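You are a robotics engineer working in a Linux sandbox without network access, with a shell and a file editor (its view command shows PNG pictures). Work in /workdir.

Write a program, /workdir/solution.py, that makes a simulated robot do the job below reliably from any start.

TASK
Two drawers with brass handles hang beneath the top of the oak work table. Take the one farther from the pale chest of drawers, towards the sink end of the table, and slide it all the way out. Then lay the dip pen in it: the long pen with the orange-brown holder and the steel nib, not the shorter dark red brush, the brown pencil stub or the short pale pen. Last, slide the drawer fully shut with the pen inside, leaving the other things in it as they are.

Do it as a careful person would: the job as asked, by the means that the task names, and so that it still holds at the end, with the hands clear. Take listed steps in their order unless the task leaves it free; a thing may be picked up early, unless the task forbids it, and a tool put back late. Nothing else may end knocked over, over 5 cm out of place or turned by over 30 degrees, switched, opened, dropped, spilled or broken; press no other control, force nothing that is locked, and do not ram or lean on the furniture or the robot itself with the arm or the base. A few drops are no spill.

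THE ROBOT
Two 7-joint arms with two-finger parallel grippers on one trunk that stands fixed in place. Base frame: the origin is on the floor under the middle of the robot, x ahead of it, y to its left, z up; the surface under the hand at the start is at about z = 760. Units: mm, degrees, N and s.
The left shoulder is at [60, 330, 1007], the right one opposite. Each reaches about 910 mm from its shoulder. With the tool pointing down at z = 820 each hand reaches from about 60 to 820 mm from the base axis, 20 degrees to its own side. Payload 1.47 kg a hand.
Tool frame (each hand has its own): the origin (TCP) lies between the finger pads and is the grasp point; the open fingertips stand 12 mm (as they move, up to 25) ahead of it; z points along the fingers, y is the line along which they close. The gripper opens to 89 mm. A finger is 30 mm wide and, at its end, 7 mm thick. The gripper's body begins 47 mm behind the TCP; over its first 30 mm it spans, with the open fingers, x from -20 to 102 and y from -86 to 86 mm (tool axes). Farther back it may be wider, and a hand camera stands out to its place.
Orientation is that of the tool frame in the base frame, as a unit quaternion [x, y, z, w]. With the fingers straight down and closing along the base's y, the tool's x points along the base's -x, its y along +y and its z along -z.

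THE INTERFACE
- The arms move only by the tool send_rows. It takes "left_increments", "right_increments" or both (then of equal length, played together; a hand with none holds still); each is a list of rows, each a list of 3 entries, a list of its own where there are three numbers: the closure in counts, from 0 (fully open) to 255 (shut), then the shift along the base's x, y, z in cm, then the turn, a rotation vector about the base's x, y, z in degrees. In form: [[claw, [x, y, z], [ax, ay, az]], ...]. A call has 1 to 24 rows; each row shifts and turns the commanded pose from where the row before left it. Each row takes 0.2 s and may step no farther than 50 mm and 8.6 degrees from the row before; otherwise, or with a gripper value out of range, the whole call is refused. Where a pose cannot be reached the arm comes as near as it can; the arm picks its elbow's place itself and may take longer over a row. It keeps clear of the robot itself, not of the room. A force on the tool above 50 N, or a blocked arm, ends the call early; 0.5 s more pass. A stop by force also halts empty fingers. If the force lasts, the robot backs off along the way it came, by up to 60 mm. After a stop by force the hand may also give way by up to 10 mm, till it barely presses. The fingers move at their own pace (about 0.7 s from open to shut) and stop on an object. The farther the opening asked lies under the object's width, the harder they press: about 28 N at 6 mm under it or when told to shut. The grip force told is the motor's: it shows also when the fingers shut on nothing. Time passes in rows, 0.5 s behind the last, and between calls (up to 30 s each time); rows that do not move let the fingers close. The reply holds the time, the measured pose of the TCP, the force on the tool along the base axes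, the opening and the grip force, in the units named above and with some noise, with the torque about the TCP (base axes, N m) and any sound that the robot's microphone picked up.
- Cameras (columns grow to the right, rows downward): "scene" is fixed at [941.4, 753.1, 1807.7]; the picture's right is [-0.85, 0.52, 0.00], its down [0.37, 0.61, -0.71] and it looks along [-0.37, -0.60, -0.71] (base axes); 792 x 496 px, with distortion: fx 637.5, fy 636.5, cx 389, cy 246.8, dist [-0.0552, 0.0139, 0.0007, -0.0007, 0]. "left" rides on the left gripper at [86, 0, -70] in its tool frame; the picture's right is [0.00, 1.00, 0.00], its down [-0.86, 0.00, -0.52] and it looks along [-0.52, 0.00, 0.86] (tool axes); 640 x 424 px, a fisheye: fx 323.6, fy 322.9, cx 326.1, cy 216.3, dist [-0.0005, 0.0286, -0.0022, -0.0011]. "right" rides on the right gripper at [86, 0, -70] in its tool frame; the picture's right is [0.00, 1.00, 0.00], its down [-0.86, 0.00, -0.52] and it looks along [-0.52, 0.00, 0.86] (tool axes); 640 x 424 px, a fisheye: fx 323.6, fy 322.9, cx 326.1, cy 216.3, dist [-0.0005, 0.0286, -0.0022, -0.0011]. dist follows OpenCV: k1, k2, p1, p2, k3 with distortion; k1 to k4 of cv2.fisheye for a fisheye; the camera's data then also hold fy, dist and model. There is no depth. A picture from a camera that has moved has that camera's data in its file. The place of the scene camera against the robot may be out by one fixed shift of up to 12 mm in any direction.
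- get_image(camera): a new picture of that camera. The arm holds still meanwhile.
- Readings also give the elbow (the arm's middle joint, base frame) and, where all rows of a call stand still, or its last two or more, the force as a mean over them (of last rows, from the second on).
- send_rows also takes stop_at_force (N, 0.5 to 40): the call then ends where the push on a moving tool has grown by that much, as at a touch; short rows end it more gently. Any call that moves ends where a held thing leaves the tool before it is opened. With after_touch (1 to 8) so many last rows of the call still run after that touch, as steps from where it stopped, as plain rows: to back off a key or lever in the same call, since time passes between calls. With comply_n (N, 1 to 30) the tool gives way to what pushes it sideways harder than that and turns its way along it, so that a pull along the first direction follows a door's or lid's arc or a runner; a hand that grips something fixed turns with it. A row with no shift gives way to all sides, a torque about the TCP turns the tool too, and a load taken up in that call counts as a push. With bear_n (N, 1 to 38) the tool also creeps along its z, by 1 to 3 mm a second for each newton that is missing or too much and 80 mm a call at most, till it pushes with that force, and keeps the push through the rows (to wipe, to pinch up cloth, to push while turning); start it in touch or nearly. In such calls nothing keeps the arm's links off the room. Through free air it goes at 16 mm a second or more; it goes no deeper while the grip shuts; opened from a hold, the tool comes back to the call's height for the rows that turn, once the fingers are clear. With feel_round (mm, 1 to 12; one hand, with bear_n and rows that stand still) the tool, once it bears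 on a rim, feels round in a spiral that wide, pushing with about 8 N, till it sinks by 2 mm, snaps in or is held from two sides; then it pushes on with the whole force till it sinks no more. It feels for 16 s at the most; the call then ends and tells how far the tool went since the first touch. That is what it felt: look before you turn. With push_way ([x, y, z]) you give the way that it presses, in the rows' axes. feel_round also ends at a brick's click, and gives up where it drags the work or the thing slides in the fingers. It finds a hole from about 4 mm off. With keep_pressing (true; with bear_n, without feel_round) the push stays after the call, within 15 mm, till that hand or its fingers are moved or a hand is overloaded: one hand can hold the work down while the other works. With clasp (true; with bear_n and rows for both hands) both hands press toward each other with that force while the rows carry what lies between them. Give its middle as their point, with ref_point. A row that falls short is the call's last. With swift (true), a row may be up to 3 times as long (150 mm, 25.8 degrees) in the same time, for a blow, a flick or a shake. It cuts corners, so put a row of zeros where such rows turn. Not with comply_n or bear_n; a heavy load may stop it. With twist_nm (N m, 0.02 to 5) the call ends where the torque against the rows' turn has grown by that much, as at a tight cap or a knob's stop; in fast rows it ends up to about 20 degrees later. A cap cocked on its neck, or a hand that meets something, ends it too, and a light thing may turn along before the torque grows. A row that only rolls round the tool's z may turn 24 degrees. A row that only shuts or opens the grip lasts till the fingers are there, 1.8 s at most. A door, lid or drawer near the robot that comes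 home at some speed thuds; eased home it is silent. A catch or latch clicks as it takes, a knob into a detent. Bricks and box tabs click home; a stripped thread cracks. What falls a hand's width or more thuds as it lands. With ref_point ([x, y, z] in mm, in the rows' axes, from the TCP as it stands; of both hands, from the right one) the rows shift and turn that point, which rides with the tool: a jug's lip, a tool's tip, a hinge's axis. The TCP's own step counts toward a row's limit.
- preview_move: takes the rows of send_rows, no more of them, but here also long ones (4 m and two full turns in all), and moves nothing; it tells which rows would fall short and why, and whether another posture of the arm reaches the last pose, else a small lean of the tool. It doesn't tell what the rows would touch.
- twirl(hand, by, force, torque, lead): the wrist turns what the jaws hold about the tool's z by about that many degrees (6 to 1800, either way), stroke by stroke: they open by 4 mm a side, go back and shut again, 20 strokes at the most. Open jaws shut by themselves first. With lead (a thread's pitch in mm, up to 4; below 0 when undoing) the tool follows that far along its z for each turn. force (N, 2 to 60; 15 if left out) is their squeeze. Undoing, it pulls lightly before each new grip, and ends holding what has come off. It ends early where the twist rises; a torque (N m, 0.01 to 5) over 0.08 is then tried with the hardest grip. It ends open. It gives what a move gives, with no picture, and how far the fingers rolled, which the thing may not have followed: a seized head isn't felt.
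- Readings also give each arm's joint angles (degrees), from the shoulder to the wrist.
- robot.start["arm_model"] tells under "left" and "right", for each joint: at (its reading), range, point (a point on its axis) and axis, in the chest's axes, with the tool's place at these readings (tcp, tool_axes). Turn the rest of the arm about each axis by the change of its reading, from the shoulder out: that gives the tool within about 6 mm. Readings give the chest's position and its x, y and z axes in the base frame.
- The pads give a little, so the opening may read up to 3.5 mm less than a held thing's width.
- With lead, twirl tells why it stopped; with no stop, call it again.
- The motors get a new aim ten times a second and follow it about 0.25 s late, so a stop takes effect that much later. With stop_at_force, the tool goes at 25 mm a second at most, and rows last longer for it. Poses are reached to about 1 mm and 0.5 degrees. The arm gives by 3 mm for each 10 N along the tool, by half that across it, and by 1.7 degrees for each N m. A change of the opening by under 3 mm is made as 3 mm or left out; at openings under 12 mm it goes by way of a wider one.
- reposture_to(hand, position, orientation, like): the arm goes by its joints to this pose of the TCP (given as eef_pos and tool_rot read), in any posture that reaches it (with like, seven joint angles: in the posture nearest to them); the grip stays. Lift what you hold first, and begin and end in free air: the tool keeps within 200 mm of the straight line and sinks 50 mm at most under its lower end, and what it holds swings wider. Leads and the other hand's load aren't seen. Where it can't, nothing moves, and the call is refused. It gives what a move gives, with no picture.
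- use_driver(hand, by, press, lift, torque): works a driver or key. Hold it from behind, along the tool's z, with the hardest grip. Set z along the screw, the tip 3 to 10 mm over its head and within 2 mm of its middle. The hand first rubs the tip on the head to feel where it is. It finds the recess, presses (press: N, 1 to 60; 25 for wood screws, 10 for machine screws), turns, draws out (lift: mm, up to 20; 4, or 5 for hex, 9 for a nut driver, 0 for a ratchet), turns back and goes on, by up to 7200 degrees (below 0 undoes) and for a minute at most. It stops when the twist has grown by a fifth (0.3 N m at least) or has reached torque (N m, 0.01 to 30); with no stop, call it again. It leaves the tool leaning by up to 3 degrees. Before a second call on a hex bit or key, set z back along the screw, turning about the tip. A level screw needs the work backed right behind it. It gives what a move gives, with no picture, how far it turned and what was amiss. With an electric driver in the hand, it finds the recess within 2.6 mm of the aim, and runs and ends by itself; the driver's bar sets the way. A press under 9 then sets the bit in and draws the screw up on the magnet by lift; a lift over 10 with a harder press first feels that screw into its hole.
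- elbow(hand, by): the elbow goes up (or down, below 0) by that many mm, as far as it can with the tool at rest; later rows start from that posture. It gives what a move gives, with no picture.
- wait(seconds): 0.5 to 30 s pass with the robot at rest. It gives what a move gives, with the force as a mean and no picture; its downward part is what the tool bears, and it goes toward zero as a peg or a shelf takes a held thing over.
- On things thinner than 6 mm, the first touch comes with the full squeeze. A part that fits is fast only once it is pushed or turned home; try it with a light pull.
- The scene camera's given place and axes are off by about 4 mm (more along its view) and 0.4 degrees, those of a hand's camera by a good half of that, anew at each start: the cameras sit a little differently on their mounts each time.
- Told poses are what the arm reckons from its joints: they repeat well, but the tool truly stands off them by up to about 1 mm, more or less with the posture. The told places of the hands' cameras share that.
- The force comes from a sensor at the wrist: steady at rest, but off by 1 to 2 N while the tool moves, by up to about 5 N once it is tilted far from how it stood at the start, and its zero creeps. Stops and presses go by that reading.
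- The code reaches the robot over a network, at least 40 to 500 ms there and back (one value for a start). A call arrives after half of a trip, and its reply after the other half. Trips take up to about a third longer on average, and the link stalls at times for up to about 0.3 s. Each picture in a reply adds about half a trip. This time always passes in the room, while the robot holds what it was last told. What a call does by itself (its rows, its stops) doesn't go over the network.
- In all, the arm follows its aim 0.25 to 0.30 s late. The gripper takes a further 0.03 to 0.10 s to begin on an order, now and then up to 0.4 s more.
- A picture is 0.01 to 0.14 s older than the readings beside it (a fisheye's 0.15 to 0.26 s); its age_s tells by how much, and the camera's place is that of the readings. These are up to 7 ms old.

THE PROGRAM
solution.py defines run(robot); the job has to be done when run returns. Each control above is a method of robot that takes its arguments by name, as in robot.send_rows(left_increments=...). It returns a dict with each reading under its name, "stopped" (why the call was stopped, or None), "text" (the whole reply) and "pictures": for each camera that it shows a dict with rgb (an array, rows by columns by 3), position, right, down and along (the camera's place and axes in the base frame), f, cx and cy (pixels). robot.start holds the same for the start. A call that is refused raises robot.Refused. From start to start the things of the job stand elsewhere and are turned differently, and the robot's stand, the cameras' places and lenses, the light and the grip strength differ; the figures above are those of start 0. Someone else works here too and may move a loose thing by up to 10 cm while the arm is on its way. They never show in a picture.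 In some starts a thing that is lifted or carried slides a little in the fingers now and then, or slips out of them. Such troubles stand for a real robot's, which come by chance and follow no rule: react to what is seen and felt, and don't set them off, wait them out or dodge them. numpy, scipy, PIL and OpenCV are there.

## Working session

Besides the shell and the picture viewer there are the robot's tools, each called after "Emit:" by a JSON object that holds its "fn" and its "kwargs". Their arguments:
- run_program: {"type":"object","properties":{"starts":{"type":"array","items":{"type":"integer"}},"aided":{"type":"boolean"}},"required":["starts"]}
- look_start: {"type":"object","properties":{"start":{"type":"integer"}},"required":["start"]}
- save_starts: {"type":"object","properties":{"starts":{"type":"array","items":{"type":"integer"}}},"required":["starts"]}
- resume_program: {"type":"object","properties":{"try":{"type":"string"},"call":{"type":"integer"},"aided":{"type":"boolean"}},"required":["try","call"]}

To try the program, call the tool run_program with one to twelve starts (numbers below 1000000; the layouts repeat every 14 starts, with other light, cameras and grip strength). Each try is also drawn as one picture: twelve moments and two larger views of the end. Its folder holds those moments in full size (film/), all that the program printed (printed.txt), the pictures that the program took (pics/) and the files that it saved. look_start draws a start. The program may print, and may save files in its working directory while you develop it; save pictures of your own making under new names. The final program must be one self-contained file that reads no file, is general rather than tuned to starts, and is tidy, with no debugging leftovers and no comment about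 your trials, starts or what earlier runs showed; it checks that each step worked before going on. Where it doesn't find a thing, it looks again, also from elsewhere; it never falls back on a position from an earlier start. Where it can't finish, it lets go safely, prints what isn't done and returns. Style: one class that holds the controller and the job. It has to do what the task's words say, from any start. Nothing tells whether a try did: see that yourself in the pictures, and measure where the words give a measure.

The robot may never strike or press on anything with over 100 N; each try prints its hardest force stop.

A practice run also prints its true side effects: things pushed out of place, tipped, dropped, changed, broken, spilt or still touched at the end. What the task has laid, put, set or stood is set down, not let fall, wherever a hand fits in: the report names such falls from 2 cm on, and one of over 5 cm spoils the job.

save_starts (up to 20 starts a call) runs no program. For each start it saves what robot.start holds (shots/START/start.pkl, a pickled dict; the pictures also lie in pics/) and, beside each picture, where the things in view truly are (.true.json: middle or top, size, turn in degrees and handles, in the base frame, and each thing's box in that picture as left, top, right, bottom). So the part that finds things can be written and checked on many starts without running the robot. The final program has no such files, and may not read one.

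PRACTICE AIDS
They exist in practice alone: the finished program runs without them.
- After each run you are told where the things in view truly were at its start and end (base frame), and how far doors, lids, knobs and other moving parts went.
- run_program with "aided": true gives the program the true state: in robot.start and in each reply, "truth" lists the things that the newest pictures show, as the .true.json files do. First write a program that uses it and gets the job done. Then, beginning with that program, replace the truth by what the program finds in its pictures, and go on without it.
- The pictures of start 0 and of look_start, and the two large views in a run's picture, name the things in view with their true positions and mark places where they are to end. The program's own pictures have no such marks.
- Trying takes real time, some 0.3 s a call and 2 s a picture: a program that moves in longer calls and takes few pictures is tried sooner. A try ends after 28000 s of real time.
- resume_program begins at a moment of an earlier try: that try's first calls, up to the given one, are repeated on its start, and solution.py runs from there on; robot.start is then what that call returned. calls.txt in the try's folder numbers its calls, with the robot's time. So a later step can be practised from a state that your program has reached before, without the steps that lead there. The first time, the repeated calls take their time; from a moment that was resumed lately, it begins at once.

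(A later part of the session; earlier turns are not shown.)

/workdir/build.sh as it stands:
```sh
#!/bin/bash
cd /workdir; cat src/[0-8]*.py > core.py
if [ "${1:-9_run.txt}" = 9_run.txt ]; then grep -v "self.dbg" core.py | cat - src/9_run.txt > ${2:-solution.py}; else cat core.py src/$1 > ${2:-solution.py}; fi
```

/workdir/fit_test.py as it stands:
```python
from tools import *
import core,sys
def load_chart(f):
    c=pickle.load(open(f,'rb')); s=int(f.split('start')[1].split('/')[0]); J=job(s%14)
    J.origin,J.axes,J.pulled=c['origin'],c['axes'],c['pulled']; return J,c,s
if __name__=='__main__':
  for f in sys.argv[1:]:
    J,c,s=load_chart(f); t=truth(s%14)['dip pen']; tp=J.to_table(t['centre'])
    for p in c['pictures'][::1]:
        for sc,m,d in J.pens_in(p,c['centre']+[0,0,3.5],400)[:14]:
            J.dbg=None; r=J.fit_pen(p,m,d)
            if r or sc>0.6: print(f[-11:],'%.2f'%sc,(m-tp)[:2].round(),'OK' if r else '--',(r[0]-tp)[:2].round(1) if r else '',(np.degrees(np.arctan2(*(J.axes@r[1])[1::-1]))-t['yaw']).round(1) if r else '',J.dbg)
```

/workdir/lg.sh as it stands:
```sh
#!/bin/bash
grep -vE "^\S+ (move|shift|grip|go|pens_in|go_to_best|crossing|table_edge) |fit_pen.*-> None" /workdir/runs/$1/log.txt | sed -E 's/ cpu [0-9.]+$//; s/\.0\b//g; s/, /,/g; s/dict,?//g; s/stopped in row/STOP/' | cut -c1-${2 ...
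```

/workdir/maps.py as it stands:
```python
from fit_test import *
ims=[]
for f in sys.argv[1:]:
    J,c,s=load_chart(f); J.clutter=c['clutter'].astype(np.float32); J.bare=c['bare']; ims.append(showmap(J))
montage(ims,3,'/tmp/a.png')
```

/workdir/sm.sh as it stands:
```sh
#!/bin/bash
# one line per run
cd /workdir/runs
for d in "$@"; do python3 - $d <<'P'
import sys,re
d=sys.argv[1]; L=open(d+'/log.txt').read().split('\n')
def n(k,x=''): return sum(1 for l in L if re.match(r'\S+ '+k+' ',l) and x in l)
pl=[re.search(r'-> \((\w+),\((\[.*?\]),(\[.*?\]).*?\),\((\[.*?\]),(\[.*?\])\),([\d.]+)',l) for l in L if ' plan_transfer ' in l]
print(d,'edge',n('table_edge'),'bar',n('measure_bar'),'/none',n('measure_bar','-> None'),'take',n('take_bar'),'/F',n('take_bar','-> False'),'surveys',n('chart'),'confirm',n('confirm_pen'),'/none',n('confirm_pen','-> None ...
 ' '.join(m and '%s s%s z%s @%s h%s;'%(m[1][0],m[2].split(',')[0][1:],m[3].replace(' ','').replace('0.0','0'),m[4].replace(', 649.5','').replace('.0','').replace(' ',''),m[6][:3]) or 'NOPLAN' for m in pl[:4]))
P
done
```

Emit:
{"fn": "resume_program", "kwargs": {"try": "019_start102", "call": 494}}

```text
start 102: the program ran to its end; ended at 1515 s after 145 calls; force stops 0; side effects: none; picture: runs/024_start102/film.png
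truly, at the start (base frame, mm): pen drawer middle [906.0, -128.0, 665.0], slid to 0.0 (shut 0.0, open 320.0); dip pen middle [731.0, -646.0, 764.0], turned 130.0 degrees; brown pencil stub middle [470.0, -470.0, 762.0], turned -135.0 degrees; fine red brush middle [513.0, -513.0, 761.0], turned -135.0 degrees; quill pen middle [379.0, -604.0, 763.0], turned -135.0 degrees; slant palette middle [784.0, -525.0, 772.0], turned -135.0 degrees; wooden cover middle [782.0, -526.0, 763.0], turned -135.0 degrees; gilt ink stick middle [727.0, -580.0, 764.0], turned -135.0 degrees; natural sponge middle [849.0, -459.0, 779.0]; gamboge lump middle [782.0, -542.0, 776.0], turned -135.0 degrees
truly, at the end (base frame, mm): pen drawer middle [906.0, -128.0, 665.0], slid to -0.0 (shut 0.0, open 320.0); quill pen middle [379.0, -604.0, 763.0], turned -135.0 degrees; brown pencil stub middle [470.0, -470.0, 762.0], turned -135.0 degrees; fine red brush middle [513.0, -513.0, 761.0], turned -135.0 degrees; trial card middle [446.0, -707.0, 761.0], turned -139.0 degrees; slate inkstone middle [612.0, -661.0, 770.0], turned -135.0 degrees; supply drawer middle [412.0, -624.0, 665.0], slid to 0.0 (shut 0.0, open 320.0); embosser lever middle [288.0, -938.0, 969.0], turned to -0.0 degrees (shut 0.0, open 50.0); soapstone seal middle [573.0, -799.0, 794.0], turned -127.0 degrees
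truly, parts that move: pen drawer slides from 0 (shut) to 320 (open) mm: 0 at the start, 0 to 319.9 on the way, -0 at the end; right ribbon tab turns from 0 (shut) to 50 (open) degrees: -1 at the start, -1 to -1 on the way, -1 at the end; brass hook turns from 0 (shut) to 80 (open) degrees: -0 at the start, -0 to -0 on the way, -0 at the end; brass drawer pull turns from 0 (shut) to 85 (open) degrees: 0 at the start, 0 to 0 on the way, 0 at the end; colour box lid turns from 0 (shut) to 100 (open) degrees: -0 at the start, -0 to -0 on the way, -0 at the end; supply drawer slides from 0 (shut) to 320 (open) mm: 0 at the start, 0 to 0 on the way, 0 at the end; embosser lever turns from 0 (shut) to 50 (open) degrees: -0 at the start, -0 to -0 on the way, -0 at the end; bulldog clip jaw turns from 0 (shut) to 32 (open) degrees: -0 at the start, -0 to -0 on the way, -0 at the end
Done: the pen lies in the shut drawer.
```

```bash
cd /workdir; ./build.sh 9_log.txt; awk 'length>120' core.py
```

```text
(no output)
```

Emit:
{"fn": "run_program", "kwargs": {"starts": [107,108,109,110,111,112,113]}}

```text
start 107: the program ran to its end; ended at 348 s after 143 calls; force stops 0; side effects: none; picture: runs/025_start107/film.png
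truly, at the start (base frame, mm): pen drawer middle [906.0, -128.0, 665.0], slid to 0.0 (shut 0.0, open 320.0); dip pen middle [653.0, -391.0, 764.0], turned 139.0 degrees; brown pencil stub middle [470.0, -470.0, 762.0], turned -135.0 degrees; fine red brush middle [513.0, -513.0, 761.0], turned -135.0 degrees; slant palette middle [784.0, -525.0, 772.0], turned -135.0 degrees; wooden cover middle [782.0, -526.0, 763.0], turned -135.0 degrees; natural sponge middle [849.0, -459.0, 779.0]; gamboge lump middle [782.0, -542.0, 776.0], turned -135.0 degrees; gilt ink stick middle [727.0, -580.0, 764.0], turned -135.0 degrees; right ribbon tab middle [738.0, -574.0, 763.0], turned to -1.0 degrees (shut 0.0, open 50.0); cut glass dish middle [851.0, -458.0, 774.0], turned -135.0 degrees; quill pen middle [379.0, -604.0, 763.0], turned -135.0 degrees; slate inkstone middle [612.0, -661.0, 770.0], turned -135.0 degrees; brass hook middle [833.0, -565.0, 812.0], turned to -0.0 degrees (shut 0.0, open 80.0); watercolour block middle [931.0, -245.0, 765.0], turned -132.0 degrees
truly, at the end (base frame, mm): pen drawer middle [906.0, -128.0, 665.0], slid to 0.0 (shut 0.0, open 320.0); quill pen middle [379.0, -604.0, 763.0], turned -135.0 degrees; brown pencil stub middle [470.0, -470.0, 762.0], turned -135.0 degrees; fine red brush middle [513.0, -513.0, 761.0], turned -135.0 degrees; trial card middle [446.0, -707.0, 761.0], turned -139.0 degrees; slate inkstone middle [612.0, -661.0, 770.0], turned -135.0 degrees; supply drawer middle [412.0, -624.0, 665.0], slid to 0.0 (shut 0.0, open 320.0); soapstone seal middle [573.0, -799.0, 794.0], turned -127.0 degrees; embosser lever middle [288.0, -938.0, 969.0], turned to -0.0 degrees (shut 0.0, open 50.0)
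truly, parts that move: pen drawer slides from 0 (shut) to 320 (open) mm: 0 at the start, 0 to 320 on the way, 0 at the end; right ribbon tab turns from 0 (shut) to 50 (open) degrees: -1 at the start, -1 to -1 on the way, -1 at the end; brass hook turns from 0 (shut) to 80 (open) degrees: -0 at the start, -0 to -0 on the way, -0 at the end; supply drawer slides from 0 (shut) to 320 (open) mm: 0 at the start, 0 to 0 on the way, 0 at the end; embosser lever turns from 0 (shut) to 50 (open) degrees: -0 at the start, -0 to -0 on the way, -0 at the end; bulldog clip jaw turns from 0 (shut) to 32 (open) degrees: -0 at the start, -0 to -0 on the way, -0 at the end; bulldog clip jaw turns from 0 (shut) to 32 (open) degrees: -0 at the start, -0 to -0 on the way, -0 at the end; bulldog clip jaw turns from 0 (shut) to 32 (open) degrees: -0 at the start, -0 to -0 on the way, -0 at the end
Done: the pen lies in the shut drawer.

start 108: the program ran to its end; ended at 393 s after 170 calls; force stops 0; side effects: none; picture: runs/025_start108/film.png
truly, at the start (base frame, mm): pen drawer middle [906.0, -128.0, 665.0], slid to 0.0 (shut 0.0, open 320.0); dip pen middle [762.0, -323.0, 764.0], turned -83.0 degrees; brown pencil stub middle [470.0, -470.0, 762.0], turned -135.0 degrees; fine red brush middle [513.0, -513.0, 761.0], turned -135.0 degrees; slant palette middle [784.0, -525.0, 772.0], turned -135.0 degrees; quill pen middle [379.0, -604.0, 763.0], turned -135.0 degrees; wooden cover middle [782.0, -526.0, 763.0], turned -135.0 degrees; natural sponge middle [849.0, -459.0, 779.0]; gamboge lump middle [782.0, -542.0, 776.0], turned -135.0 degrees; gilt ink stick middle [727.0, -580.0, 764.0], turned -135.0 degrees; cut glass dish middle [851.0,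 -458.0, 774.0], turned -135.0 degrees; slate inkstone middle [612.0, -661.0, 770.0], turned -135.0 degrees
truly, at the end (base frame, mm): pen drawer middle [906.0, -128.0, 665.0], slid to -0.0 (shut 0.0, open 320.0); quill pen middle [379.0, -604.0, 763.0], turned -135.0 degrees; brown pencil stub middle [470.0, -470.0, 762.0], turned -135.0 degrees; fine red brush middle [513.0, -513.0, 761.0], turned -135.0 degrees; trial card middle [446.0, -707.0, 761.0], turned -139.0 degrees; slate inkstone middle [612.0, -661.0, 770.0], turned -135.0 degrees; supply drawer middle [412.0, -624.0, 665.0], slid to 0.0 (shut 0.0, open 320.0); soapstone seal middle [573.0, -799.0, 794.0], turned -127.0 degrees; embosser lever middle [288.0, -938.0, 969.0], turned to -0.0 degrees (shut 0.0, open 50.0)
truly, parts that move: pen drawer slides from 0 (shut) to 320 (open) mm: 0 at the start, 0 to 320 on the way, -0 at the end; supply drawer slides from 0 (shut) to 320 (open) mm: 0 at the start, 0 to 0 on the way, 0 at the end; brass hook turns from 0 (shut) to 80 (open) degrees: -0 at the start, -0 to -0 on the way, -0 at the end; brass drawer pull turns from 0 (shut) to 85 (open) degrees: 0 at the start, 0 to 0 on the way, 0 at the end; embosser lever turns from 0 (shut) to 50 (open) degrees: -0 at the start, -0 to -0 on the way, -0 at the end; bulldog clip jaw turns from 0 (shut) to 32 (open) degrees: -0 at the start, -0 to -0 on the way, -0 at the end; bulldog clip jaw turns from 0 (shut) to 32 (open) degrees: -0 at the start, -0 to -0 on the way, -0 at the end; bulldog clip jaw turns from 0 (shut) to 32 (open) degrees: -0 at the start, -0 to -0 on the way, -0 at the end
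The pen is not between the fingers; looking for it again.
Done: the pen lies in the shut drawer.

start 109: the program ran to its end; ended at 306 s after 146 calls; force stops 0; side effects: none; picture: runs/025_start109/film.png
truly, at the start (base frame, mm): pen drawer middle [906.0, -199.0, 665.0], slid to 0.0 (shut 0.0, open 320.0); dip pen middle [753.0, -415.0, 764.0], turned 7.0 degrees; brown pencil stub middle [470.0, -541.0, 762.0], turned -135.0 degrees; fine red brush middle [513.0, -583.0, 761.0], turned -135.0 degrees
truly, at the end (base frame, mm): pen drawer middle [906.0, -199.0, 665.0], slid to 0.0 (shut 0.0, open 320.0); brown pencil stub middle [470.0, -541.0, 762.0], turned -135.0 degrees; fine red brush middle [513.0, -583.0, 761.0], turned -135.0 degrees; quill pen middle [379.0, -675.0, 763.0], turned -135.0 degrees; trial card middle [446.0, -778.0, 761.0], turned -139.0 degrees; slate inkstone middle [612.0, -732.0, 770.0], turned -135.0 degrees
truly, parts that move: pen drawer slides from 0 (shut) to 320 (open) mm: 0 at the start, 0 to 319.8 on the way, 0 at the end; bulldog clip jaw turns from 0 (shut) to 32 (open) degrees: -0 at the start, -0 to -0 on the way, -0 at the end; bulldog clip jaw turns from 0 (shut) to 32 (open) degrees: -0 at the start, -0 to -0 on the way, -0 at the end; bulldog clip jaw turns from 0 (shut) to 32 (open) degrees: -0 at the start, -0 to -0 on the way, -0 at the end; brass hook turns from 0 (shut) to 80 (open) degrees: -0 at the start, -0 to -0 on the way, -0 at the end; supply drawer slides from 0 (shut) to 320 (open) mm: 0 at the start, 0 to 0 on the way, 0 at the end; colour box lid turns from 0 (shut) to 100 (open) degrees: -0 at the start, -0 to -0 on the way, -0 at the end; colour box drawer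 slides from 0 (shut) to 110 (open) mm: 0 at the start, 0 to 0 on the way, 0 at the end
Done: the pen lies in the shut drawer.

start 110: the program ran to its end; ended at 307 s after 146 calls; force stops 0; side effects: none; picture: runs/025_start110/film.png
truly, at the start (base frame, mm): pen drawer middle [871.0, -164.0, 665.0], slid to 0.0 (shut 0.0, open 320.0); dip pen middle [679.0, -416.0, 764.0], turned 62.0 degrees; brown pencil stub middle [435.0, -505.0, 762.0], turned -135.0 degrees; fine red brush middle [478.0, -548.0, 761.0], turned -135.0 degrees
truly, at the end (base frame, mm): pen drawer middle [871.0, -164.0, 665.0], slid to -0.0 (shut 0.0, open 320.0); brown pencil stub middle [435.0, -505.0, 762.0], turned -135.0 degrees; fine red brush middle [478.0, -548.0, 761.0], turned -135.0 degrees; quill pen middle [343.0, -640.0, 763.0], turned -135.0 degrees; trial card middle [410.0, -742.0, 761.0], turned -139.0 degrees; slate inkstone middle [576.0, -696.0, 770.0], turned -135.0 degrees; supply drawer middle [376.0, -659.0, 665.0], slid to 0.0 (shut 0.0, open 320.0)
truly, parts that move: pen drawer slides from 0 (shut) to 320 (open) mm: 0 at the start, 0 to 320 on the way, -0 at the end; supply drawer slides from 0 (shut) to 320 (open) mm: 0 at the start, 0 to 0 on the way, 0 at the end; bulldog clip jaw turns from 0 (shut) to 32 (open) degrees: -0 at the start, -0 to -0 on the way, -0 at the end; bulldog clip jaw turns from 0 (shut) to 32 (open) degrees: -0 at the start, -0 to -0 on the way, -0 at the end; bulldog clip jaw turns from 0 (shut) to 32 (open) degrees: -0 at the start, -0 to -0 on the way, -0 at the end; bulldog clip jaw turns from 0 (shut) to 32 (open) degrees: -0 at the start, -0 to -0 on the way, -0 at the end; brass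 hook turns from 0 (shut) to 80 (open) degrees: -0 at the start, -0 to -0 on the way, -0 at the end; brass drawer pull turns from 0 (shut) to 85 (open) degrees: 0 at the start, 0 to 0 on the way, 0 at the end
Done: the pen lies in the shut drawer.

start 111: the program ran to its end; ended at 307 s after 140 calls; force stops 0; side effects: none; picture: runs/025_start111/film.png
truly, at the start (base frame, mm): pen drawer middle [871.0, -164.0, 665.0], slid to 0.0 (shut 0.0, open 320.0); dip pen middle [526.0, -608.0, 764.0], turned 40.0 degrees; brown pencil stub middle [435.0, -505.0, 762.0], turned -135.0 degrees; fine red brush middle [478.0, -548.0, 761.0], turned -135.0 degrees
truly, at the end (base frame, mm): pen drawer middle [871.0, -164.0, 665.0], slid to 0.0 (shut 0.0, open 320.0); brown pencil stub middle [435.0, -505.0, 762.0], turned -135.0 degrees; fine red brush middle [478.0, -548.0, 761.0], turned -135.0 degrees; quill pen middle [343.0, -640.0, 763.0], turned -135.0 degrees; trial card middle [410.0, -742.0, 761.0], turned -139.0 degrees; slate inkstone middle [576.0, -696.0, 770.0], turned -135.0 degrees; supply drawer middle [376.0, -659.0, 665.0], slid to 0.0 (shut 0.0, open 320.0)
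truly, parts that move: pen drawer slides from 0 (shut) to 320 (open) mm: 0 at the start, 0 to 319.8 on the way, 0 at the end; supply drawer slides from 0 (shut) to 320 (open) mm: 0 at the start, 0 to 0 on the way, 0 at the end; bulldog clip jaw turns from 0 (shut) to 32 (open) degrees: -0 at the start, -0 to -0 on the way, -0 at the end; bulldog clip jaw turns from 0 (shut) to 32 (open) degrees: -0 at the start, -0 to -0 on the way, -0 at the end; bulldog clip jaw turns from 0 (shut) to 32 (open) degrees: -0 at the start, -0 to -0 on the way, -0 at the end; colour box lid turns from 0 (shut) to 100 (open) degrees: -0 at the start, -0 to -0 on the way, -0 at the end; colour box drawer slides from 0 (shut) to 110 (open) mm: 0 at the start, 0 to 0 on the way, 0 at the end; right ribbon tab turns from 0 (shut) to 50 (open) degrees: -1 at the start, -1 to -1 on the way, -1 at the end
Done: the pen lies in the shut drawer.

start 112: the program ran to its end; ended at 383 s after 161 calls; force stops 0; side effects: none; picture: runs/025_start112/film.png
truly, at the start (base frame, mm): pen drawer middle [906.0, -128.0, 665.0], slid to 0.0 (shut 0.0, open 320.0); dip pen middle [588.0, -512.0, 764.0], turned -116.0 degrees; brown pencil stub middle [470.0, -470.0, 762.0], turned -135.0 degrees; fine red brush middle [513.0, -513.0, 761.0], turned -135.0 degrees; quill pen middle [379.0, -604.0, 763.0], turned -135.0 degrees; slant palette middle [784.0, -525.0, 772.0], turned -135.0 degrees; gilt ink stick middle [727.0, -580.0, 764.0], turned -135.0 degrees; wooden cover middle [782.0, -526.0, 763.0], turned -135.0 degrees; gamboge lump middle [782.0, -542.0, 776.0], turned -135.0 degrees
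truly, at the end (base frame, mm): pen drawer middle [906.0, -128.0, 665.0], slid to -0.0 (shut 0.0, open 320.0); quill pen middle [379.0, -604.0, 763.0], turned -135.0 degrees; brown pencil stub middle [470.0, -470.0, 762.0], turned -135.0 degrees; fine red brush middle [513.0, -513.0, 761.0], turned -135.0 degrees; trial card middle [446.0, -707.0, 761.0], turned -139.0 degrees; slate inkstone middle [612.0, -661.0, 770.0], turned -135.0 degrees; supply drawer middle [412.0, -624.0, 665.0], slid to 0.0 (shut 0.0, open 320.0); embosser lever middle [288.0, -938.0, 969.0], turned to -0.0 degrees (shut 0.0, open 50.0); soapstone seal middle [573.0, -799.0, 794.0], turned -127.0 degrees
truly, parts that move: pen drawer slides from 0 (shut) to 320 (open) mm: 0 at the start, 0 to 319.8 on the way, -0 at the end; supply drawer slides from 0 (shut) to 320 (open) mm: 0 at the start, 0 to 0 on the way, 0 at the end; embosser lever turns from 0 (shut) to 50 (open) degrees: -0 at the start, -0 to -0 on the way, -0 at the end; bulldog clip jaw turns from 0 (shut) to 32 (open) degrees: -0 at the start, -0 to -0 on the way, -0 at the end; bulldog clip jaw turns from 0 (shut) to 32 (open) degrees: -0 at the start, -0 to -0 on the way, -0 at the end; bulldog clip jaw turns from 0 (shut) to 32 (open) degrees: -0 at the start, -0 to -0 on the way, -0 at the end; bulldog clip jaw turns from 0 (shut) to 32 (open) degrees: -0 at the start, -0 to -0 on the way, -0 at the end; colour box lid turns from 0 (shut) to 100 (open) degrees: -0 at the start, -0 to -0 on the way, -0 at the end
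The pen is not between the fingers; looking for it again.
Done: the pen lies in the shut drawer.

start 113: the program ran to its end; ended at 325 s after 151 calls; force stops 0; side effects: none; picture: runs/025_start113/film.png
truly, at the start (base frame, mm): pen drawer middle [906.0, -128.0, 665.0], slid to 0.0 (shut 0.0, open 320.0); dip pen middle [675.0, -459.0, 764.0], turned 52.0 degrees; brown pencil stub middle [470.0, -470.0, 762.0], turned -135.0 degrees; fine red brush middle [513.0, -513.0, 761.0], turned -135.0 degrees
truly, at the end (base frame, mm): pen drawer middle [906.0, -128.0, 665.0], slid to -0.0 (shut 0.0, open 320.0); quill pen middle [379.0, -604.0, 763.0], turned -135.0 degrees; brown pencil stub middle [470.0, -470.0, 762.0], turned -135.0 degrees; fine red brush middle [513.0, -513.0, 761.0], turned -135.0 degrees; trial card middle [446.0, -707.0, 761.0], turned -139.0 degrees; slate inkstone middle [612.0, -661.0, 770.0], turned -135.0 degrees; supply drawer middle [412.0, -624.0, 665.0], slid to 0.0 (shut 0.0, open 320.0); embosser lever middle [288.0, -938.0, 969.0], turned to -0.0 degrees (shut 0.0, open 50.0); soapstone seal middle [573.0, -799.0, 794.0], turned -127.0 degrees
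truly, parts that move: pen drawer slides from 0 (shut) to 320 (open) mm: 0 at the start, 0 to 320 on the way, -0 at the end; supply drawer slides from 0 (shut) to 320 (open) mm: 0 at the start, 0 to 0 on the way, 0 at the end; embosser lever turns from 0 (shut) to 50 (open) degrees: -0 at the start, -0 to -0 on the way, -0 at the end; bulldog clip jaw turns from 0 (shut) to 32 (open) degrees: -0 at the start, -0 to -0 on the way, -0 at the end; bulldog clip jaw turns from 0 (shut) to 32 (open) degrees: -0 at the start, -0 to -0 on the way, -0 at the end; bulldog clip jaw turns from 0 (shut) to 32 (open) degrees: -0 at the start, -0 to -0 on the way, -0 at the end; brass hook turns from 0 (shut) to 80 (open) degrees: -0 at the start, -0 to -0 on the way, -0 at the end; brass drawer pull turns from 0 (shut) to 85 (open) degrees: 0 at the start, 0 to 0 on the way, 0 at the end
The pen is not seen from close by; looking for it again.
Done: the pen lies in the shut drawer.
```

Emit:
{"fn": "run_program", "kwargs": {"starts": [114,115,116,117,118,119,120]}}

```text
start 114: the program ran to its end; ended at 293 s after 131 calls; force stops 0; side effects: none; picture: runs/026_start114/film.png
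truly, at the start (base frame, mm): pen drawer middle [906.0, -128.0, 665.0], slid to 0.0 (shut 0.0, open 320.0); dip pen middle [674.0, -428.0, 764.0], turned -45.0 degrees; brown pencil stub middle [470.0, -470.0, 762.0], turned -135.0 degrees
truly, at the end (base frame, mm): pen drawer middle [906.0, -128.0, 665.0], slid to -0.0 (shut 0.0, open 320.0); quill pen middle [379.0, -604.0, 763.0], turned -135.0 degrees; brown pencil stub middle [470.0, -470.0, 762.0], turned -135.0 degrees; fine red brush middle [513.0, -513.0, 761.0], turned -135.0 degrees; trial card middle [446.0, -707.0, 761.0], turned -139.0 degrees; slate inkstone middle [612.0, -661.0, 770.0], turned -135.0 degrees; supply drawer middle [412.0, -624.0, 665.0], slid to 0.0 (shut 0.0, open 320.0); embosser lever middle [288.0, -938.0, 969.0], turned to -0.0 degrees (shut 0.0, open 50.0); soapstone seal middle [573.0, -799.0, 794.0], turned -127.0 degrees
truly, parts that move: pen drawer slides from 0 (shut) to 320 (open) mm: 0 at the start, 0 to 320 on the way, -0 at the end; supply drawer slides from 0 (shut) to 320 (open) mm: 0 at the start, 0 to 0 on the way, 0 at the end; embosser lever turns from 0 (shut) to 50 (open) degrees: -0 at the start, -0 to -0 on the way, -0 at the end; bulldog clip jaw turns from 0 (shut) to 32 (open) degrees: -0 at the start, -0 to -0 on the way, -0 at the end; bulldog clip jaw turns from 0 (shut) to 32 (open) degrees: -0 at the start, -0 to -0 on the way, -0 at the end; bulldog clip jaw turns from 0 (shut) to 32 (open) degrees: -0 at the start, -0 to -0 on the way, -0 at the end; bulldog clip jaw turns from 0 (shut) to 32 (open) degrees: -0 at the start, -0 to -0 on the way, -0 at the end; brass hook turns from 0 (shut) to 80 (open) degrees: -0 at the start, -0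 to -0 on the way, -0 at the end
Done: the pen lies in the shut drawer.

start 115: the program ran to its end; ended at 330 s after 143 calls; force stops 0; side effects: none; picture: runs/026_start115/film.png
truly, at the start (base frame, mm): pen drawer middle [836.0, -341.0, 665.0], slid to 0.0 (shut 0.0, open 320.0); dip pen middle [641.0, -665.0, 764.0], turned -172.0 degrees
truly, at the end (base frame, mm): pen drawer middle [836.0, -341.0, 665.0], slid to -0.0 (shut 0.0, open 320.0); brown pencil stub middle [400.0, -682.0, 762.0], turned -135.0 degrees; fine red brush middle [442.0, -725.0, 761.0], turned -135.0 degrees; quill pen middle [308.0, -817.0, 763.0], turned -135.0 degrees
truly, parts that move: pen drawer slides from 0 (shut) to 320 (open) mm: 0 at the start, 0 to 320 on the way, -0 at the end; bulldog clip jaw turns from 0 (shut) to 32 (open) degrees: -0 at the start, -0 to -0 on the way, -0 at the end; bulldog clip jaw turns from 0 (shut) to 32 (open) degrees: -0 at the start, -0 to -0 on the way, -0 at the end; bulldog clip jaw turns from 0 (shut) to 32 (open) degrees: -0 at the start, -0 to -0 on the way, -0 at the end; colour box lid turns from 0 (shut) to 100 (open) degrees: -0 at the start, -0 to -0 on the way, -0 at the end; colour box drawer slides from 0 (shut) to 110 (open) mm: 0 at the start, 0 to 0 on the way, 0 at the end; left ribbon tab turns from 0 (shut) to 50 (open) degrees: -0 at the start, -0 to -0 on the way, -0 at the end; brass hook turns from 0 (shut) to 80 (open) degrees: -0 at the start, -0 to -0 on the way, -0 at the end
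Done: the pen lies in the shut drawer.

start 116: the program ran to its end; ended at 415 s after 192 calls; force stops 0; side effects: none; picture: runs/026_start116/film.png
truly, at the start (base frame, mm): pen drawer middle [906.0, -128.0, 665.0], slid to 0.0 (shut 0.0, open 320.0); dip pen middle [731.0, -646.0, 764.0], turned 130.0 degrees; brown pencil stub middle [470.0, -470.0, 762.0], turned -135.0 degrees; fine red brush middle [513.0, -513.0, 761.0], turned -135.0 degrees; quill pen middle [379.0, -604.0, 763.0], turned -135.0 degrees
truly, at the end (base frame, mm): pen drawer middle [906.0, -128.0, 665.0], slid to 0.0 (shut 0.0, open 320.0); quill pen middle [379.0, -604.0, 763.0], turned -135.0 degrees; brown pencil stub middle [470.0, -470.0, 762.0], turned -135.0 degrees; fine red brush middle [513.0, -513.0, 761.0], turned -135.0 degrees; trial card middle [446.0, -707.0, 761.0], turned -139.0 degrees; slate inkstone middle [612.0, -661.0, 770.0], turned -135.0 degrees; supply drawer middle [412.0, -624.0, 665.0], slid to 0.0 (shut 0.0, open 320.0); embosser lever middle [288.0, -938.0, 969.0], turned to -0.0 degrees (shut 0.0, open 50.0); soapstone seal middle [573.0, -799.0, 794.0], turned -127.0 degrees
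truly, parts that move: pen drawer slides from 0 (shut) to 320 (open) mm: 0 at the start, 0 to 320 on the way, 0 at the end; supply drawer slides from 0 (shut) to 320 (open) mm: 0 at the start, 0 to 0 on the way, 0 at the end; embosser lever turns from 0 (shut) to 50 (open) degrees: -0 at the start, -0 to -0 on the way, -0 at the end; bulldog clip jaw turns from 0 (shut) to 32 (open) degrees: -0 at the start, -0 to -0 on the way, -0 at the end; bulldog clip jaw turns from 0 (shut) to 32 (open) degrees: -0 at the start, -0 to -0 on the way, -0 at the end; bulldog clip jaw turns from 0 (shut) to 32 (open) degrees: -0 at the start, -0 to -0 on the way, -0 at the end; bulldog clip jaw turns from 0 (shut) to 32 (open) degrees: -0 at the start, -0 to -0 on the way, -0 at the end; colour box lid turns from 0 (shut) to 100 (open) degrees: -0 at the start, -0 to -0 on the way, -0 at the end
Done: the pen lies in the shut drawer.

start 117: the program ran to its end; ended at 257 s after 128 calls; force stops 0; side effects: none; picture: runs/026_start117/film.png
truly, at the start (base frame, mm): pen drawer middle [836.0, -199.0, 665.0], slid to 0.0 (shut 0.0, open 320.0); dip pen middle [662.0, -533.0, 764.0], turned -136.0 degrees; brown pencil stub middle [400.0, -541.0, 762.0], turned -135.0 degrees; fine red brush middle [442.0, -583.0, 761.0], turned -135.0 degrees
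truly, at the end (base frame, mm): pen drawer middle [836.0, -199.0, 665.0], slid to -0.0 (shut 0.0, open 320.0); brown pencil stub middle [400.0, -541.0, 762.0], turned -135.0 degrees; fine red brush middle [442.0, -583.0, 761.0], turned -135.0 degrees; quill pen middle [308.0, -675.0, 763.0], turned -135.0 degrees; slate inkstone middle [541.0, -732.0, 770.0], turned -135.0 degrees; trial card middle [375.0, -778.0, 761.0], turned -139.0 degrees; gilt ink stick middle [656.0, -651.0, 764.0], turned -135.0 degrees; right ribbon tab middle [668.0, -645.0, 763.0], turned to -1.0 degrees (shut 0.0, open 50.0)
truly, parts that move: pen drawer slides from 0 (shut) to 320 (open) mm: 0 at the start, 0 to 320 on the way, -0 at the end; bulldog clip jaw turns from 0 (shut) to 32 (open) degrees: -0 at the start, -0 to -0 on the way, -0 at the end; bulldog clip jaw turns from 0 (shut) to 32 (open) degrees: -0 at the start, -0 to -0 on the way, -0 at the end; bulldog clip jaw turns from 0 (shut) to 32 (open) degrees: -0 at the start, -0 to -0 on the way, -0 at the end; bulldog clip jaw turns from 0 (shut) to 32 (open) degrees: -0 at the start, -0 to -0 on the way, -0 at the end; brass hook turns from 0 (shut) to 80 (open) degrees: -0 at the start, -0 to -0 on the way, -0 at the end; colour box lid turns from 0 (shut) to 100 (open) degrees: -0 at the start, -0 to -0 on the way, -0 at the end; colour box drawer slides from 0 (shut) to 110 (open) mm: 0 at the start, 0 to 0 on the way, 0 at the end
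Done: the pen lies in the shut drawer.

start 118: the program ran to its end; ended at 301 s after 129 calls; force stops 0; side effects: none; picture: runs/026_start118/film.png
truly, at the start (base frame, mm): pen drawer middle [942.0, -164.0, 665.0], slid to 0.0 (shut 0.0, open 320.0); dip pen middle [756.0, -486.0, 764.0], turned 20.0 degrees; brown pencil stub middle [506.0, -505.0, 762.0], turned -135.0 degrees; fine red brush middle [548.0, -548.0, 761.0], turned -135.0 degrees
truly, at the end (base frame, mm): pen drawer middle [942.0, -164.0, 665.0], slid to -0.0 (shut 0.0, open 320.0); brown pencil stub middle [506.0, -505.0, 762.0], turned -135.0 degrees; quill pen middle [414.0, -640.0, 763.0], turned -135.0 degrees; fine red brush middle [548.0, -548.0, 761.0], turned -135.0 degrees; trial card middle [481.0, -742.0, 761.0], turned -139.0 degrees; supply drawer middle [447.0, -659.0, 665.0], slid to 0.0 (shut 0.0, open 320.0); slate inkstone middle [647.0, -696.0, 770.0], turned -135.0 degrees
truly, parts that move: pen drawer slides from 0 (shut) to 320 (open) mm: 0 at the start, 0 to 320 on the way, -0 at the end; supply drawer slides from 0 (shut) to 320 (open) mm: 0 at the start, 0 to 0 on the way, 0 at the end; bulldog clip jaw turns from 0 (shut) to 32 (open) degrees: -0 at the start, -0 to -0 on the way, -0 at the end; bulldog clip jaw turns from 0 (shut) to 32 (open) degrees: -0 at the start, -0 to -0 on the way, -0 at the end; bulldog clip jaw turns from 0 (shut) to 32 (open) degrees: -0 at the start, -0 to -0 on the way, -0 at the end; colour box lid turns from 0 (shut) to 100 (open) degrees: -0 at the start, -0 to -0 on the way, -0 at the end; colour box drawer slides from 0 (shut) to 110 (open) mm: 0 at the start, 0 to 0 on the way, 0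 at the end; right ribbon tab turns from 0 (shut) to 50 (open) degrees: -1 at the start, -1 to -1 on the way, -1 at the end
Done: the pen lies in the shut drawer.

start 119: the program ran to its end; ended at 310 s after 144 calls; force stops 0; side effects: none; picture: runs/026_start119/film.png
truly, at the start (base frame, mm): pen drawer middle [836.0, -270.0, 665.0], slid to 0.0 (shut 0.0, open 320.0); dip pen middle [633.0, -645.0, 764.0], turned -126.0 degrees; brown pencil stub middle [400.0, -611.0, 762.0], turned -135.0 degrees; fine red brush middle [442.0, -654.0, 761.0], turned -135.0 degrees
truly, at the end (base frame, mm): pen drawer middle [836.0, -270.0, 665.0], slid to 0.0 (shut 0.0, open 320.0); brown pencil stub middle [400.0, -611.0, 762.0], turned -135.0 degrees; fine red brush middle [442.0, -654.0, 761.0], turned -135.0 degrees; quill pen middle [308.0, -746.0, 763.0], turned -135.0 degrees
truly, parts that move: pen drawer slides from 0 (shut) to 320 (open) mm: 0 at the start, 0 to 319.8 on the way, 0 at the end; bulldog clip jaw turns from 0 (shut) to 32 (open) degrees: -0 at the start, -0 to -0 on the way, -0 at the end; bulldog clip jaw turns from 0 (shut) to 32 (open) degrees: -0 at the start, -0 to -0 on the way, -0 at the end; bulldog clip jaw turns from 0 (shut) to 32 (open) degrees: -0 at the start, -0 to -0 on the way, -0 at the end; colour box lid turns from 0 (shut) to 100 (open) degrees: -0 at the start, -0 to -0 on the way, -0 at the end; colour box drawer slides from 0 (shut) to 110 (open) mm: 0 at the start, 0 to 0 on the way, 0 at the end; left ribbon tab turns from 0 (shut) to 50 (open) degrees: -0 at the start, -0 to -0 on the way, -0 at the end; brass hook turns from 0 (shut) to 80 (open) degrees: -0 at the start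, -0 to -0 on the way, -0 at the end
Done: the pen lies in the shut drawer.

start 120: the program ran to its end; ended at 268 s after 131 calls; force stops 0; side effects: none; picture: runs/026_start120/film.png
truly, at the start (base frame, mm): pen drawer middle [550.0, -732.0, 665.0], slid to 0.0 (shut 0.0, open 320.0); dip pen middle [234.0, -771.0, 764.0], turned -101.0 degrees; fine red brush middle [0.0, -725.0, 761.0], turned -180.0 degrees; brown pencil stub middle [0.0, -665.0, 762.0], turned -180.0 degrees; slant palette middle [183.0, -926.0, 772.0], turned 180.0 degrees; gamboge lump middle [170.0, -936.0, 776.0], turned -180.0 degrees; wooden cover middle [181.0, -925.0, 763.0], turned -180.0 degrees; natural sponge middle [275.0, -925.0, 779.0]; cut glass dish middle [278.0, -925.0, 774.0], turned -180.0 degrees; gilt ink stick middle [104.0, -924.0, 764.0], turned 180.0 degrees; right ribbon tab middle [116.0, -928.0, 763.0], turned to -1.0 degrees (shut 0.0, open 50.0); brass hook middle [189.0, -989.0, 812.0], turned to -0.0 degrees (shut 0.0, open 80.0); brass drawer pull middle [197.0, -985.0, 779.0], turned to 0.0 degrees (shut 0.0, open 85.0); slate inkstone middle [-35.0, -900.0, 770.0], turned 180.0 degrees; colour box lid middle [196.0, -1066.0, 832.0], turned to -0.0 degrees (shut 0.0, open 100.0); watercolour block middle [485.0, -832.0, 765.0], turned -177.0 degrees
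truly, at the end (base frame, mm): pen drawer middle [550.0, -732.0, 665.0], slid to -0.0 (shut 0.0, open 320.0)
truly, parts that move: pen drawer slides from 0 (shut) to 320 (open) mm: 0 at the start, 0 to 320 on the way, -0 at the end; right ribbon tab turns from 0 (shut) to 50 (open) degrees: -1 at the start, -1 to -1 on the way, -1 at the end; brass hook turns from 0 (shut) to 80 (open) degrees: -0 at the start, -0 to -0 on the way, -0 at the end; brass drawer pull turns from 0 (shut) to 85 (open) degrees: 0 at the start, 0 to 0 on the way, 0 at the end; colour box lid turns from 0 (shut) to 100 (open) degrees: -0 at the start, -0 to -0 on the way, -0 at the end; bulldog clip jaw turns from 0 (shut) to 32 (open) degrees: -0 at the start, -0 to -0 on the way, -0 at the end; bulldog clip jaw turns from 0 (shut) to 32 (open) degrees: -0 at the start, -0 to -0 on the way, -0 at the end; bulldog clip jaw turns from 0 (shut) to 32 (open) degrees: -0 at the start, -0 to -0 on the way, -0 at the end
Done: the pen lies in the shut drawer.
```

```bash
cd /workdir; ./sm.sh $(cd runs; ls -d 025* 026*) | sed -E 's/ (edge 1|bar 4 \/none 0|take 2 \/F 0|go\/F 0|move\/F 0|carry\/F 0)//g' | cut -c1-230; for r in 026_start116 025_start113 025_start108; do echo $r; grep -B1 -E " confirm_pen | plan_transfer | pick_up | carry | find_pen " runs/$r/log.txt | grep -E "hidden.*None|confirm_pen|plan_tr|pick_up|carry|find_pen" | sed -E 's/ cpu [0-9.]+$//; s/\.0\b//g; s/, /,/g; s/dict,?//g; s/ +/ /g' | sed -E 's/(plan_transfer) .* -> /\1 /' | cut -c1-150; done
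```

```text
025_start107 surveys 3 confirm 1 /none 0 pick 1 /F 0 r s28.0 z[0,0,-1.0] @[-88,133,671] h820;
025_start108 surveys 4 confirm 2 /none 0 pick 2 /F 1 r s-28.0 z[0,0,-1.0] @[-88,130.1,671] h820; r s28.0 z[0,0,-1.0] @[-88,130.1,671] h847;
025_start109 surveys 3 confirm 1 /none 0 pick 1 /F 0 r s-28.0 z[0,0,-1.0] @[-48,142.1,671] h820;
025_start110 bar 5 /none 0 take 3 /F 0 surveys 2 confirm 1 /none 0 pick 1 /F 0 r s-10.0 z[0,0,-1.0] @[-30,128.7,671] h820;
025_start111 surveys 3 confirm 1 /none 0 pick 1 /F 0 r s-10.0 z[0,0,-1.0] @[-70,132.2,671] h917;
025_start112 surveys 3 confirm 2 /none 0 pick 2 /F 1 r s-10.0 z[0,0,-1.0] @[-70,132.7,671] h820; r s10.0 z[0,0,-1.0] @[-70,132.7,671] h820;
025_start113 surveys 3 confirm 2 /none 1 pick 1 /F 0 r s-28.0 z[0,0,-1.0] @[-78,129.8,671] h917; r s-10.0 z[0,0,-1.0] @[-60,129.8,671] h917;
026_start114 surveys 2 confirm 1 /none 0 pick 1 /F 0 r s-10.0 z[0,0,-1.0] @[-70,135.4,671] h820;
026_start115 surveys 3 confirm 1 /none 0 pick 1 /F 0 r s10.0 z[0,0,-1.0] @[-10,139.7,671] h915;
026_start116 surveys 5 confirm 2 /none 0 pick 2 /F 0 NOPLAN r s10.7 z[-0.41,0,-0.91] @[-345.6,-150,788.9] h815; r s-10.0 z[0,0,-1.0] @[-70,133.3,671] h820;
026_start117 surveys 2 confirm 1 /none 0 pick 1 /F 0 r s10.0 z[0,0,-1.0] @[-30,129.9,671] h821;
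026_start118 surveys 2 confirm 1 /none 0 pick 1 /F 0 r s-28.0 z[0,0,-1.0] @[-88,131.9,671] h820;
026_start119 surveys 3 confirm 1 /none 0 pick 1 /F 0 r s10.0 z[0,0,-1.0] @[-10,136,671] h820;
026_start120 surveys 2 confirm 1 /none 0 pick 1 /F 0 r s-10.0 z[0,0,-1.0] @[-10,135.2,671] h910;
026_start116
162.8 find_pen (None) -> ([-490.8,-471.4,763.5],[0.09,1,0]) 
162.8 plan_transfer None 
221.6 plan_transfer (right,([10.7,0,25.4],[-0.41,0,-0.91],[-0.91,0,0.41]),([-345.6,-150,788.9],[-0.91,0,0.41]),815.9) 
225.1 confirm_pen -> ([-490.7,-470.4,763.5],[0.08,1,0]) [-489.4,-461.2,903.6] [-0.2,0.1,-0.2] 46.1 [3,47,-37,76,21,43,17] 
237.4 pick_up -> True [-489.8,-459.6,788.3] [-0.1,-0.3,0.2] 7.7 [0,56,-32,79,24,30,16] 
250.4 carry -> True [-345.8,-150.1,788.5] [-0.2,-0.1,0.5] 7.7 [47,59,-57,86,30,76,122] stopped in row 19 (right hand): the force on the tool change
268.7 find_pen ([-345.2,-149.9,909.6]) -> ([-357.7,-150.8,763.5],[1,-0.01,0]) 
297.6 plan_transfer (right,([-10,0,21.5],[0,0,-1],[1,0,0]),([-70,133.3,671],[1,0,0]),820) 
301 confirm_pen -> ([-355.2,-155.6,763.5],[1,0.02,0]) [-367.3,-150.8,899.6] [-0.1,0.2,-0.1] 46.1 [12,16,-14,109,4,56,-48] 
312.9 pick_up -> True [-365.9,-155.5,785] [0,0,0] 7.7 [10,27,-11,113,8,40,-52] 
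332.7 carry -> True [-69.1,133,671] [-0.3,-0.1,0.7] 7.7 [40,66,-4,64,5,50,-10] stopped in row 19 (right hand): the force on the tool change
025_start113
129.4 find_pen (None) -> ([-388.8,-302.3,763.5],[0.99,0.11,0]) 
162.8 plan_transfer (right,([-28,0,21.5],[0,0,-1],[1,0,0]),([-78,129.8,671],[1,-0,0]),917.5) 
168.1 fit_pen ([-388.8,-302.3,763.5],[0.99,0.11,0]) {'hidden': 1} -> None [ 15. 30. 36. 36. 18. 34. 5. -19. 149.] 
168.1 confirm_pen -> None [-415.1,-304.7,899.8] [-0.2,-0.2,-0.1] 46.2 [-52,47,57,81,-40,73,-44] 
183.7 find_pen ([-415.7,-304.4,910.7]) -> ([-392.1,-299.6,763.5],[0.99,0.13,0]) 
216.4 plan_transfer (right,([-10,0,21.5],[0,0,-1],[1,0,0]),([-60,129.8,671],[1,-0,0]),917.5) 
219.6 confirm_pen -> ([-394.6,-299.6,763.5],[0.99,0.13,0]) [-402,-300.9,900.4] [-0.1,0,-0.3] 45.5 [-30,36,24,81,-15,66,-56] 
231 pick_up -> True [-404.2,-300.6,785.2] [-0.2,0,-0.2] 7.8 [-29,44,21,87,-18,52,-54] 
257.9 carry -> True [-60,129.9,671.1] [-0.1,0,0.4] 7 [24,70,23,60,-27,54,4] stopped in row 19 (right hand): the force on the tool change
025_start108
183.9 find_pen (None) -> ([-236,-265.7,763.5],[-0.63,-0.78,0]) 
215.6 plan_transfer (right,([-28,0,21.5],[0,0,-1],[1,0,0]),([-88,130.1,671],[1,0,0]),820) 
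220.8 confirm_pen -> ([-235.8,-265.9,763.5],[-0.63,-0.78,0]) [-220.1,-245.4,899.9] [-0.5,-0.5,0.5] 46 [4,57,-3,42,3,81,85] 
233.5 pick_up -> False [-218.1,-244.5,785.1] [-0.2,-0.3,0.8] 0 [5,61,-3,53,3,66,86] 
255.5 find_pen ([-218.4,-244.2,909.9]) -> ([-200.4,-174.5,763.5],[-0.63,-0.78,0]) 
278.1 plan_transfer (right,([28,0,21.5],[0,0,-1],[-1,0,0]),([-88,130.1,671],[1,0,0]),847.5) 
281.8 confirm_pen -> ([-203.2,-175.4,763.5],[-0.62,-0.78,0]) [-216.7,-194.7,899.6] [-0.3,-0.4,0.4] 46 [-13,50,36,61,-27,76,-78] 
294.7 pick_up -> True [-220.5,-197.2,785] [-0.3,-0.2,0.6] 7.7 [-14,56,32,70,-30,62,-76] 
316.7 carry -> True [-88,129.4,670.9] [0.1,-0.7,1.1] 7.7 [22,64,22,72,-26,49,5] stopped in row 19 (right hand): the force on the tool change
```

```bash
cd /workdir; sed -i 's#/tmp/a.png#pics/a.png#; s/montage(ims,3/montage(ims,2/' maps.py; python3 maps.py runs/025_start113/chart2.pkl runs/026_start120/chart2.pkl runs/025_start111/chart3.pkl runs/026_start115/chart3.pkl
```

```text
(no output)
```

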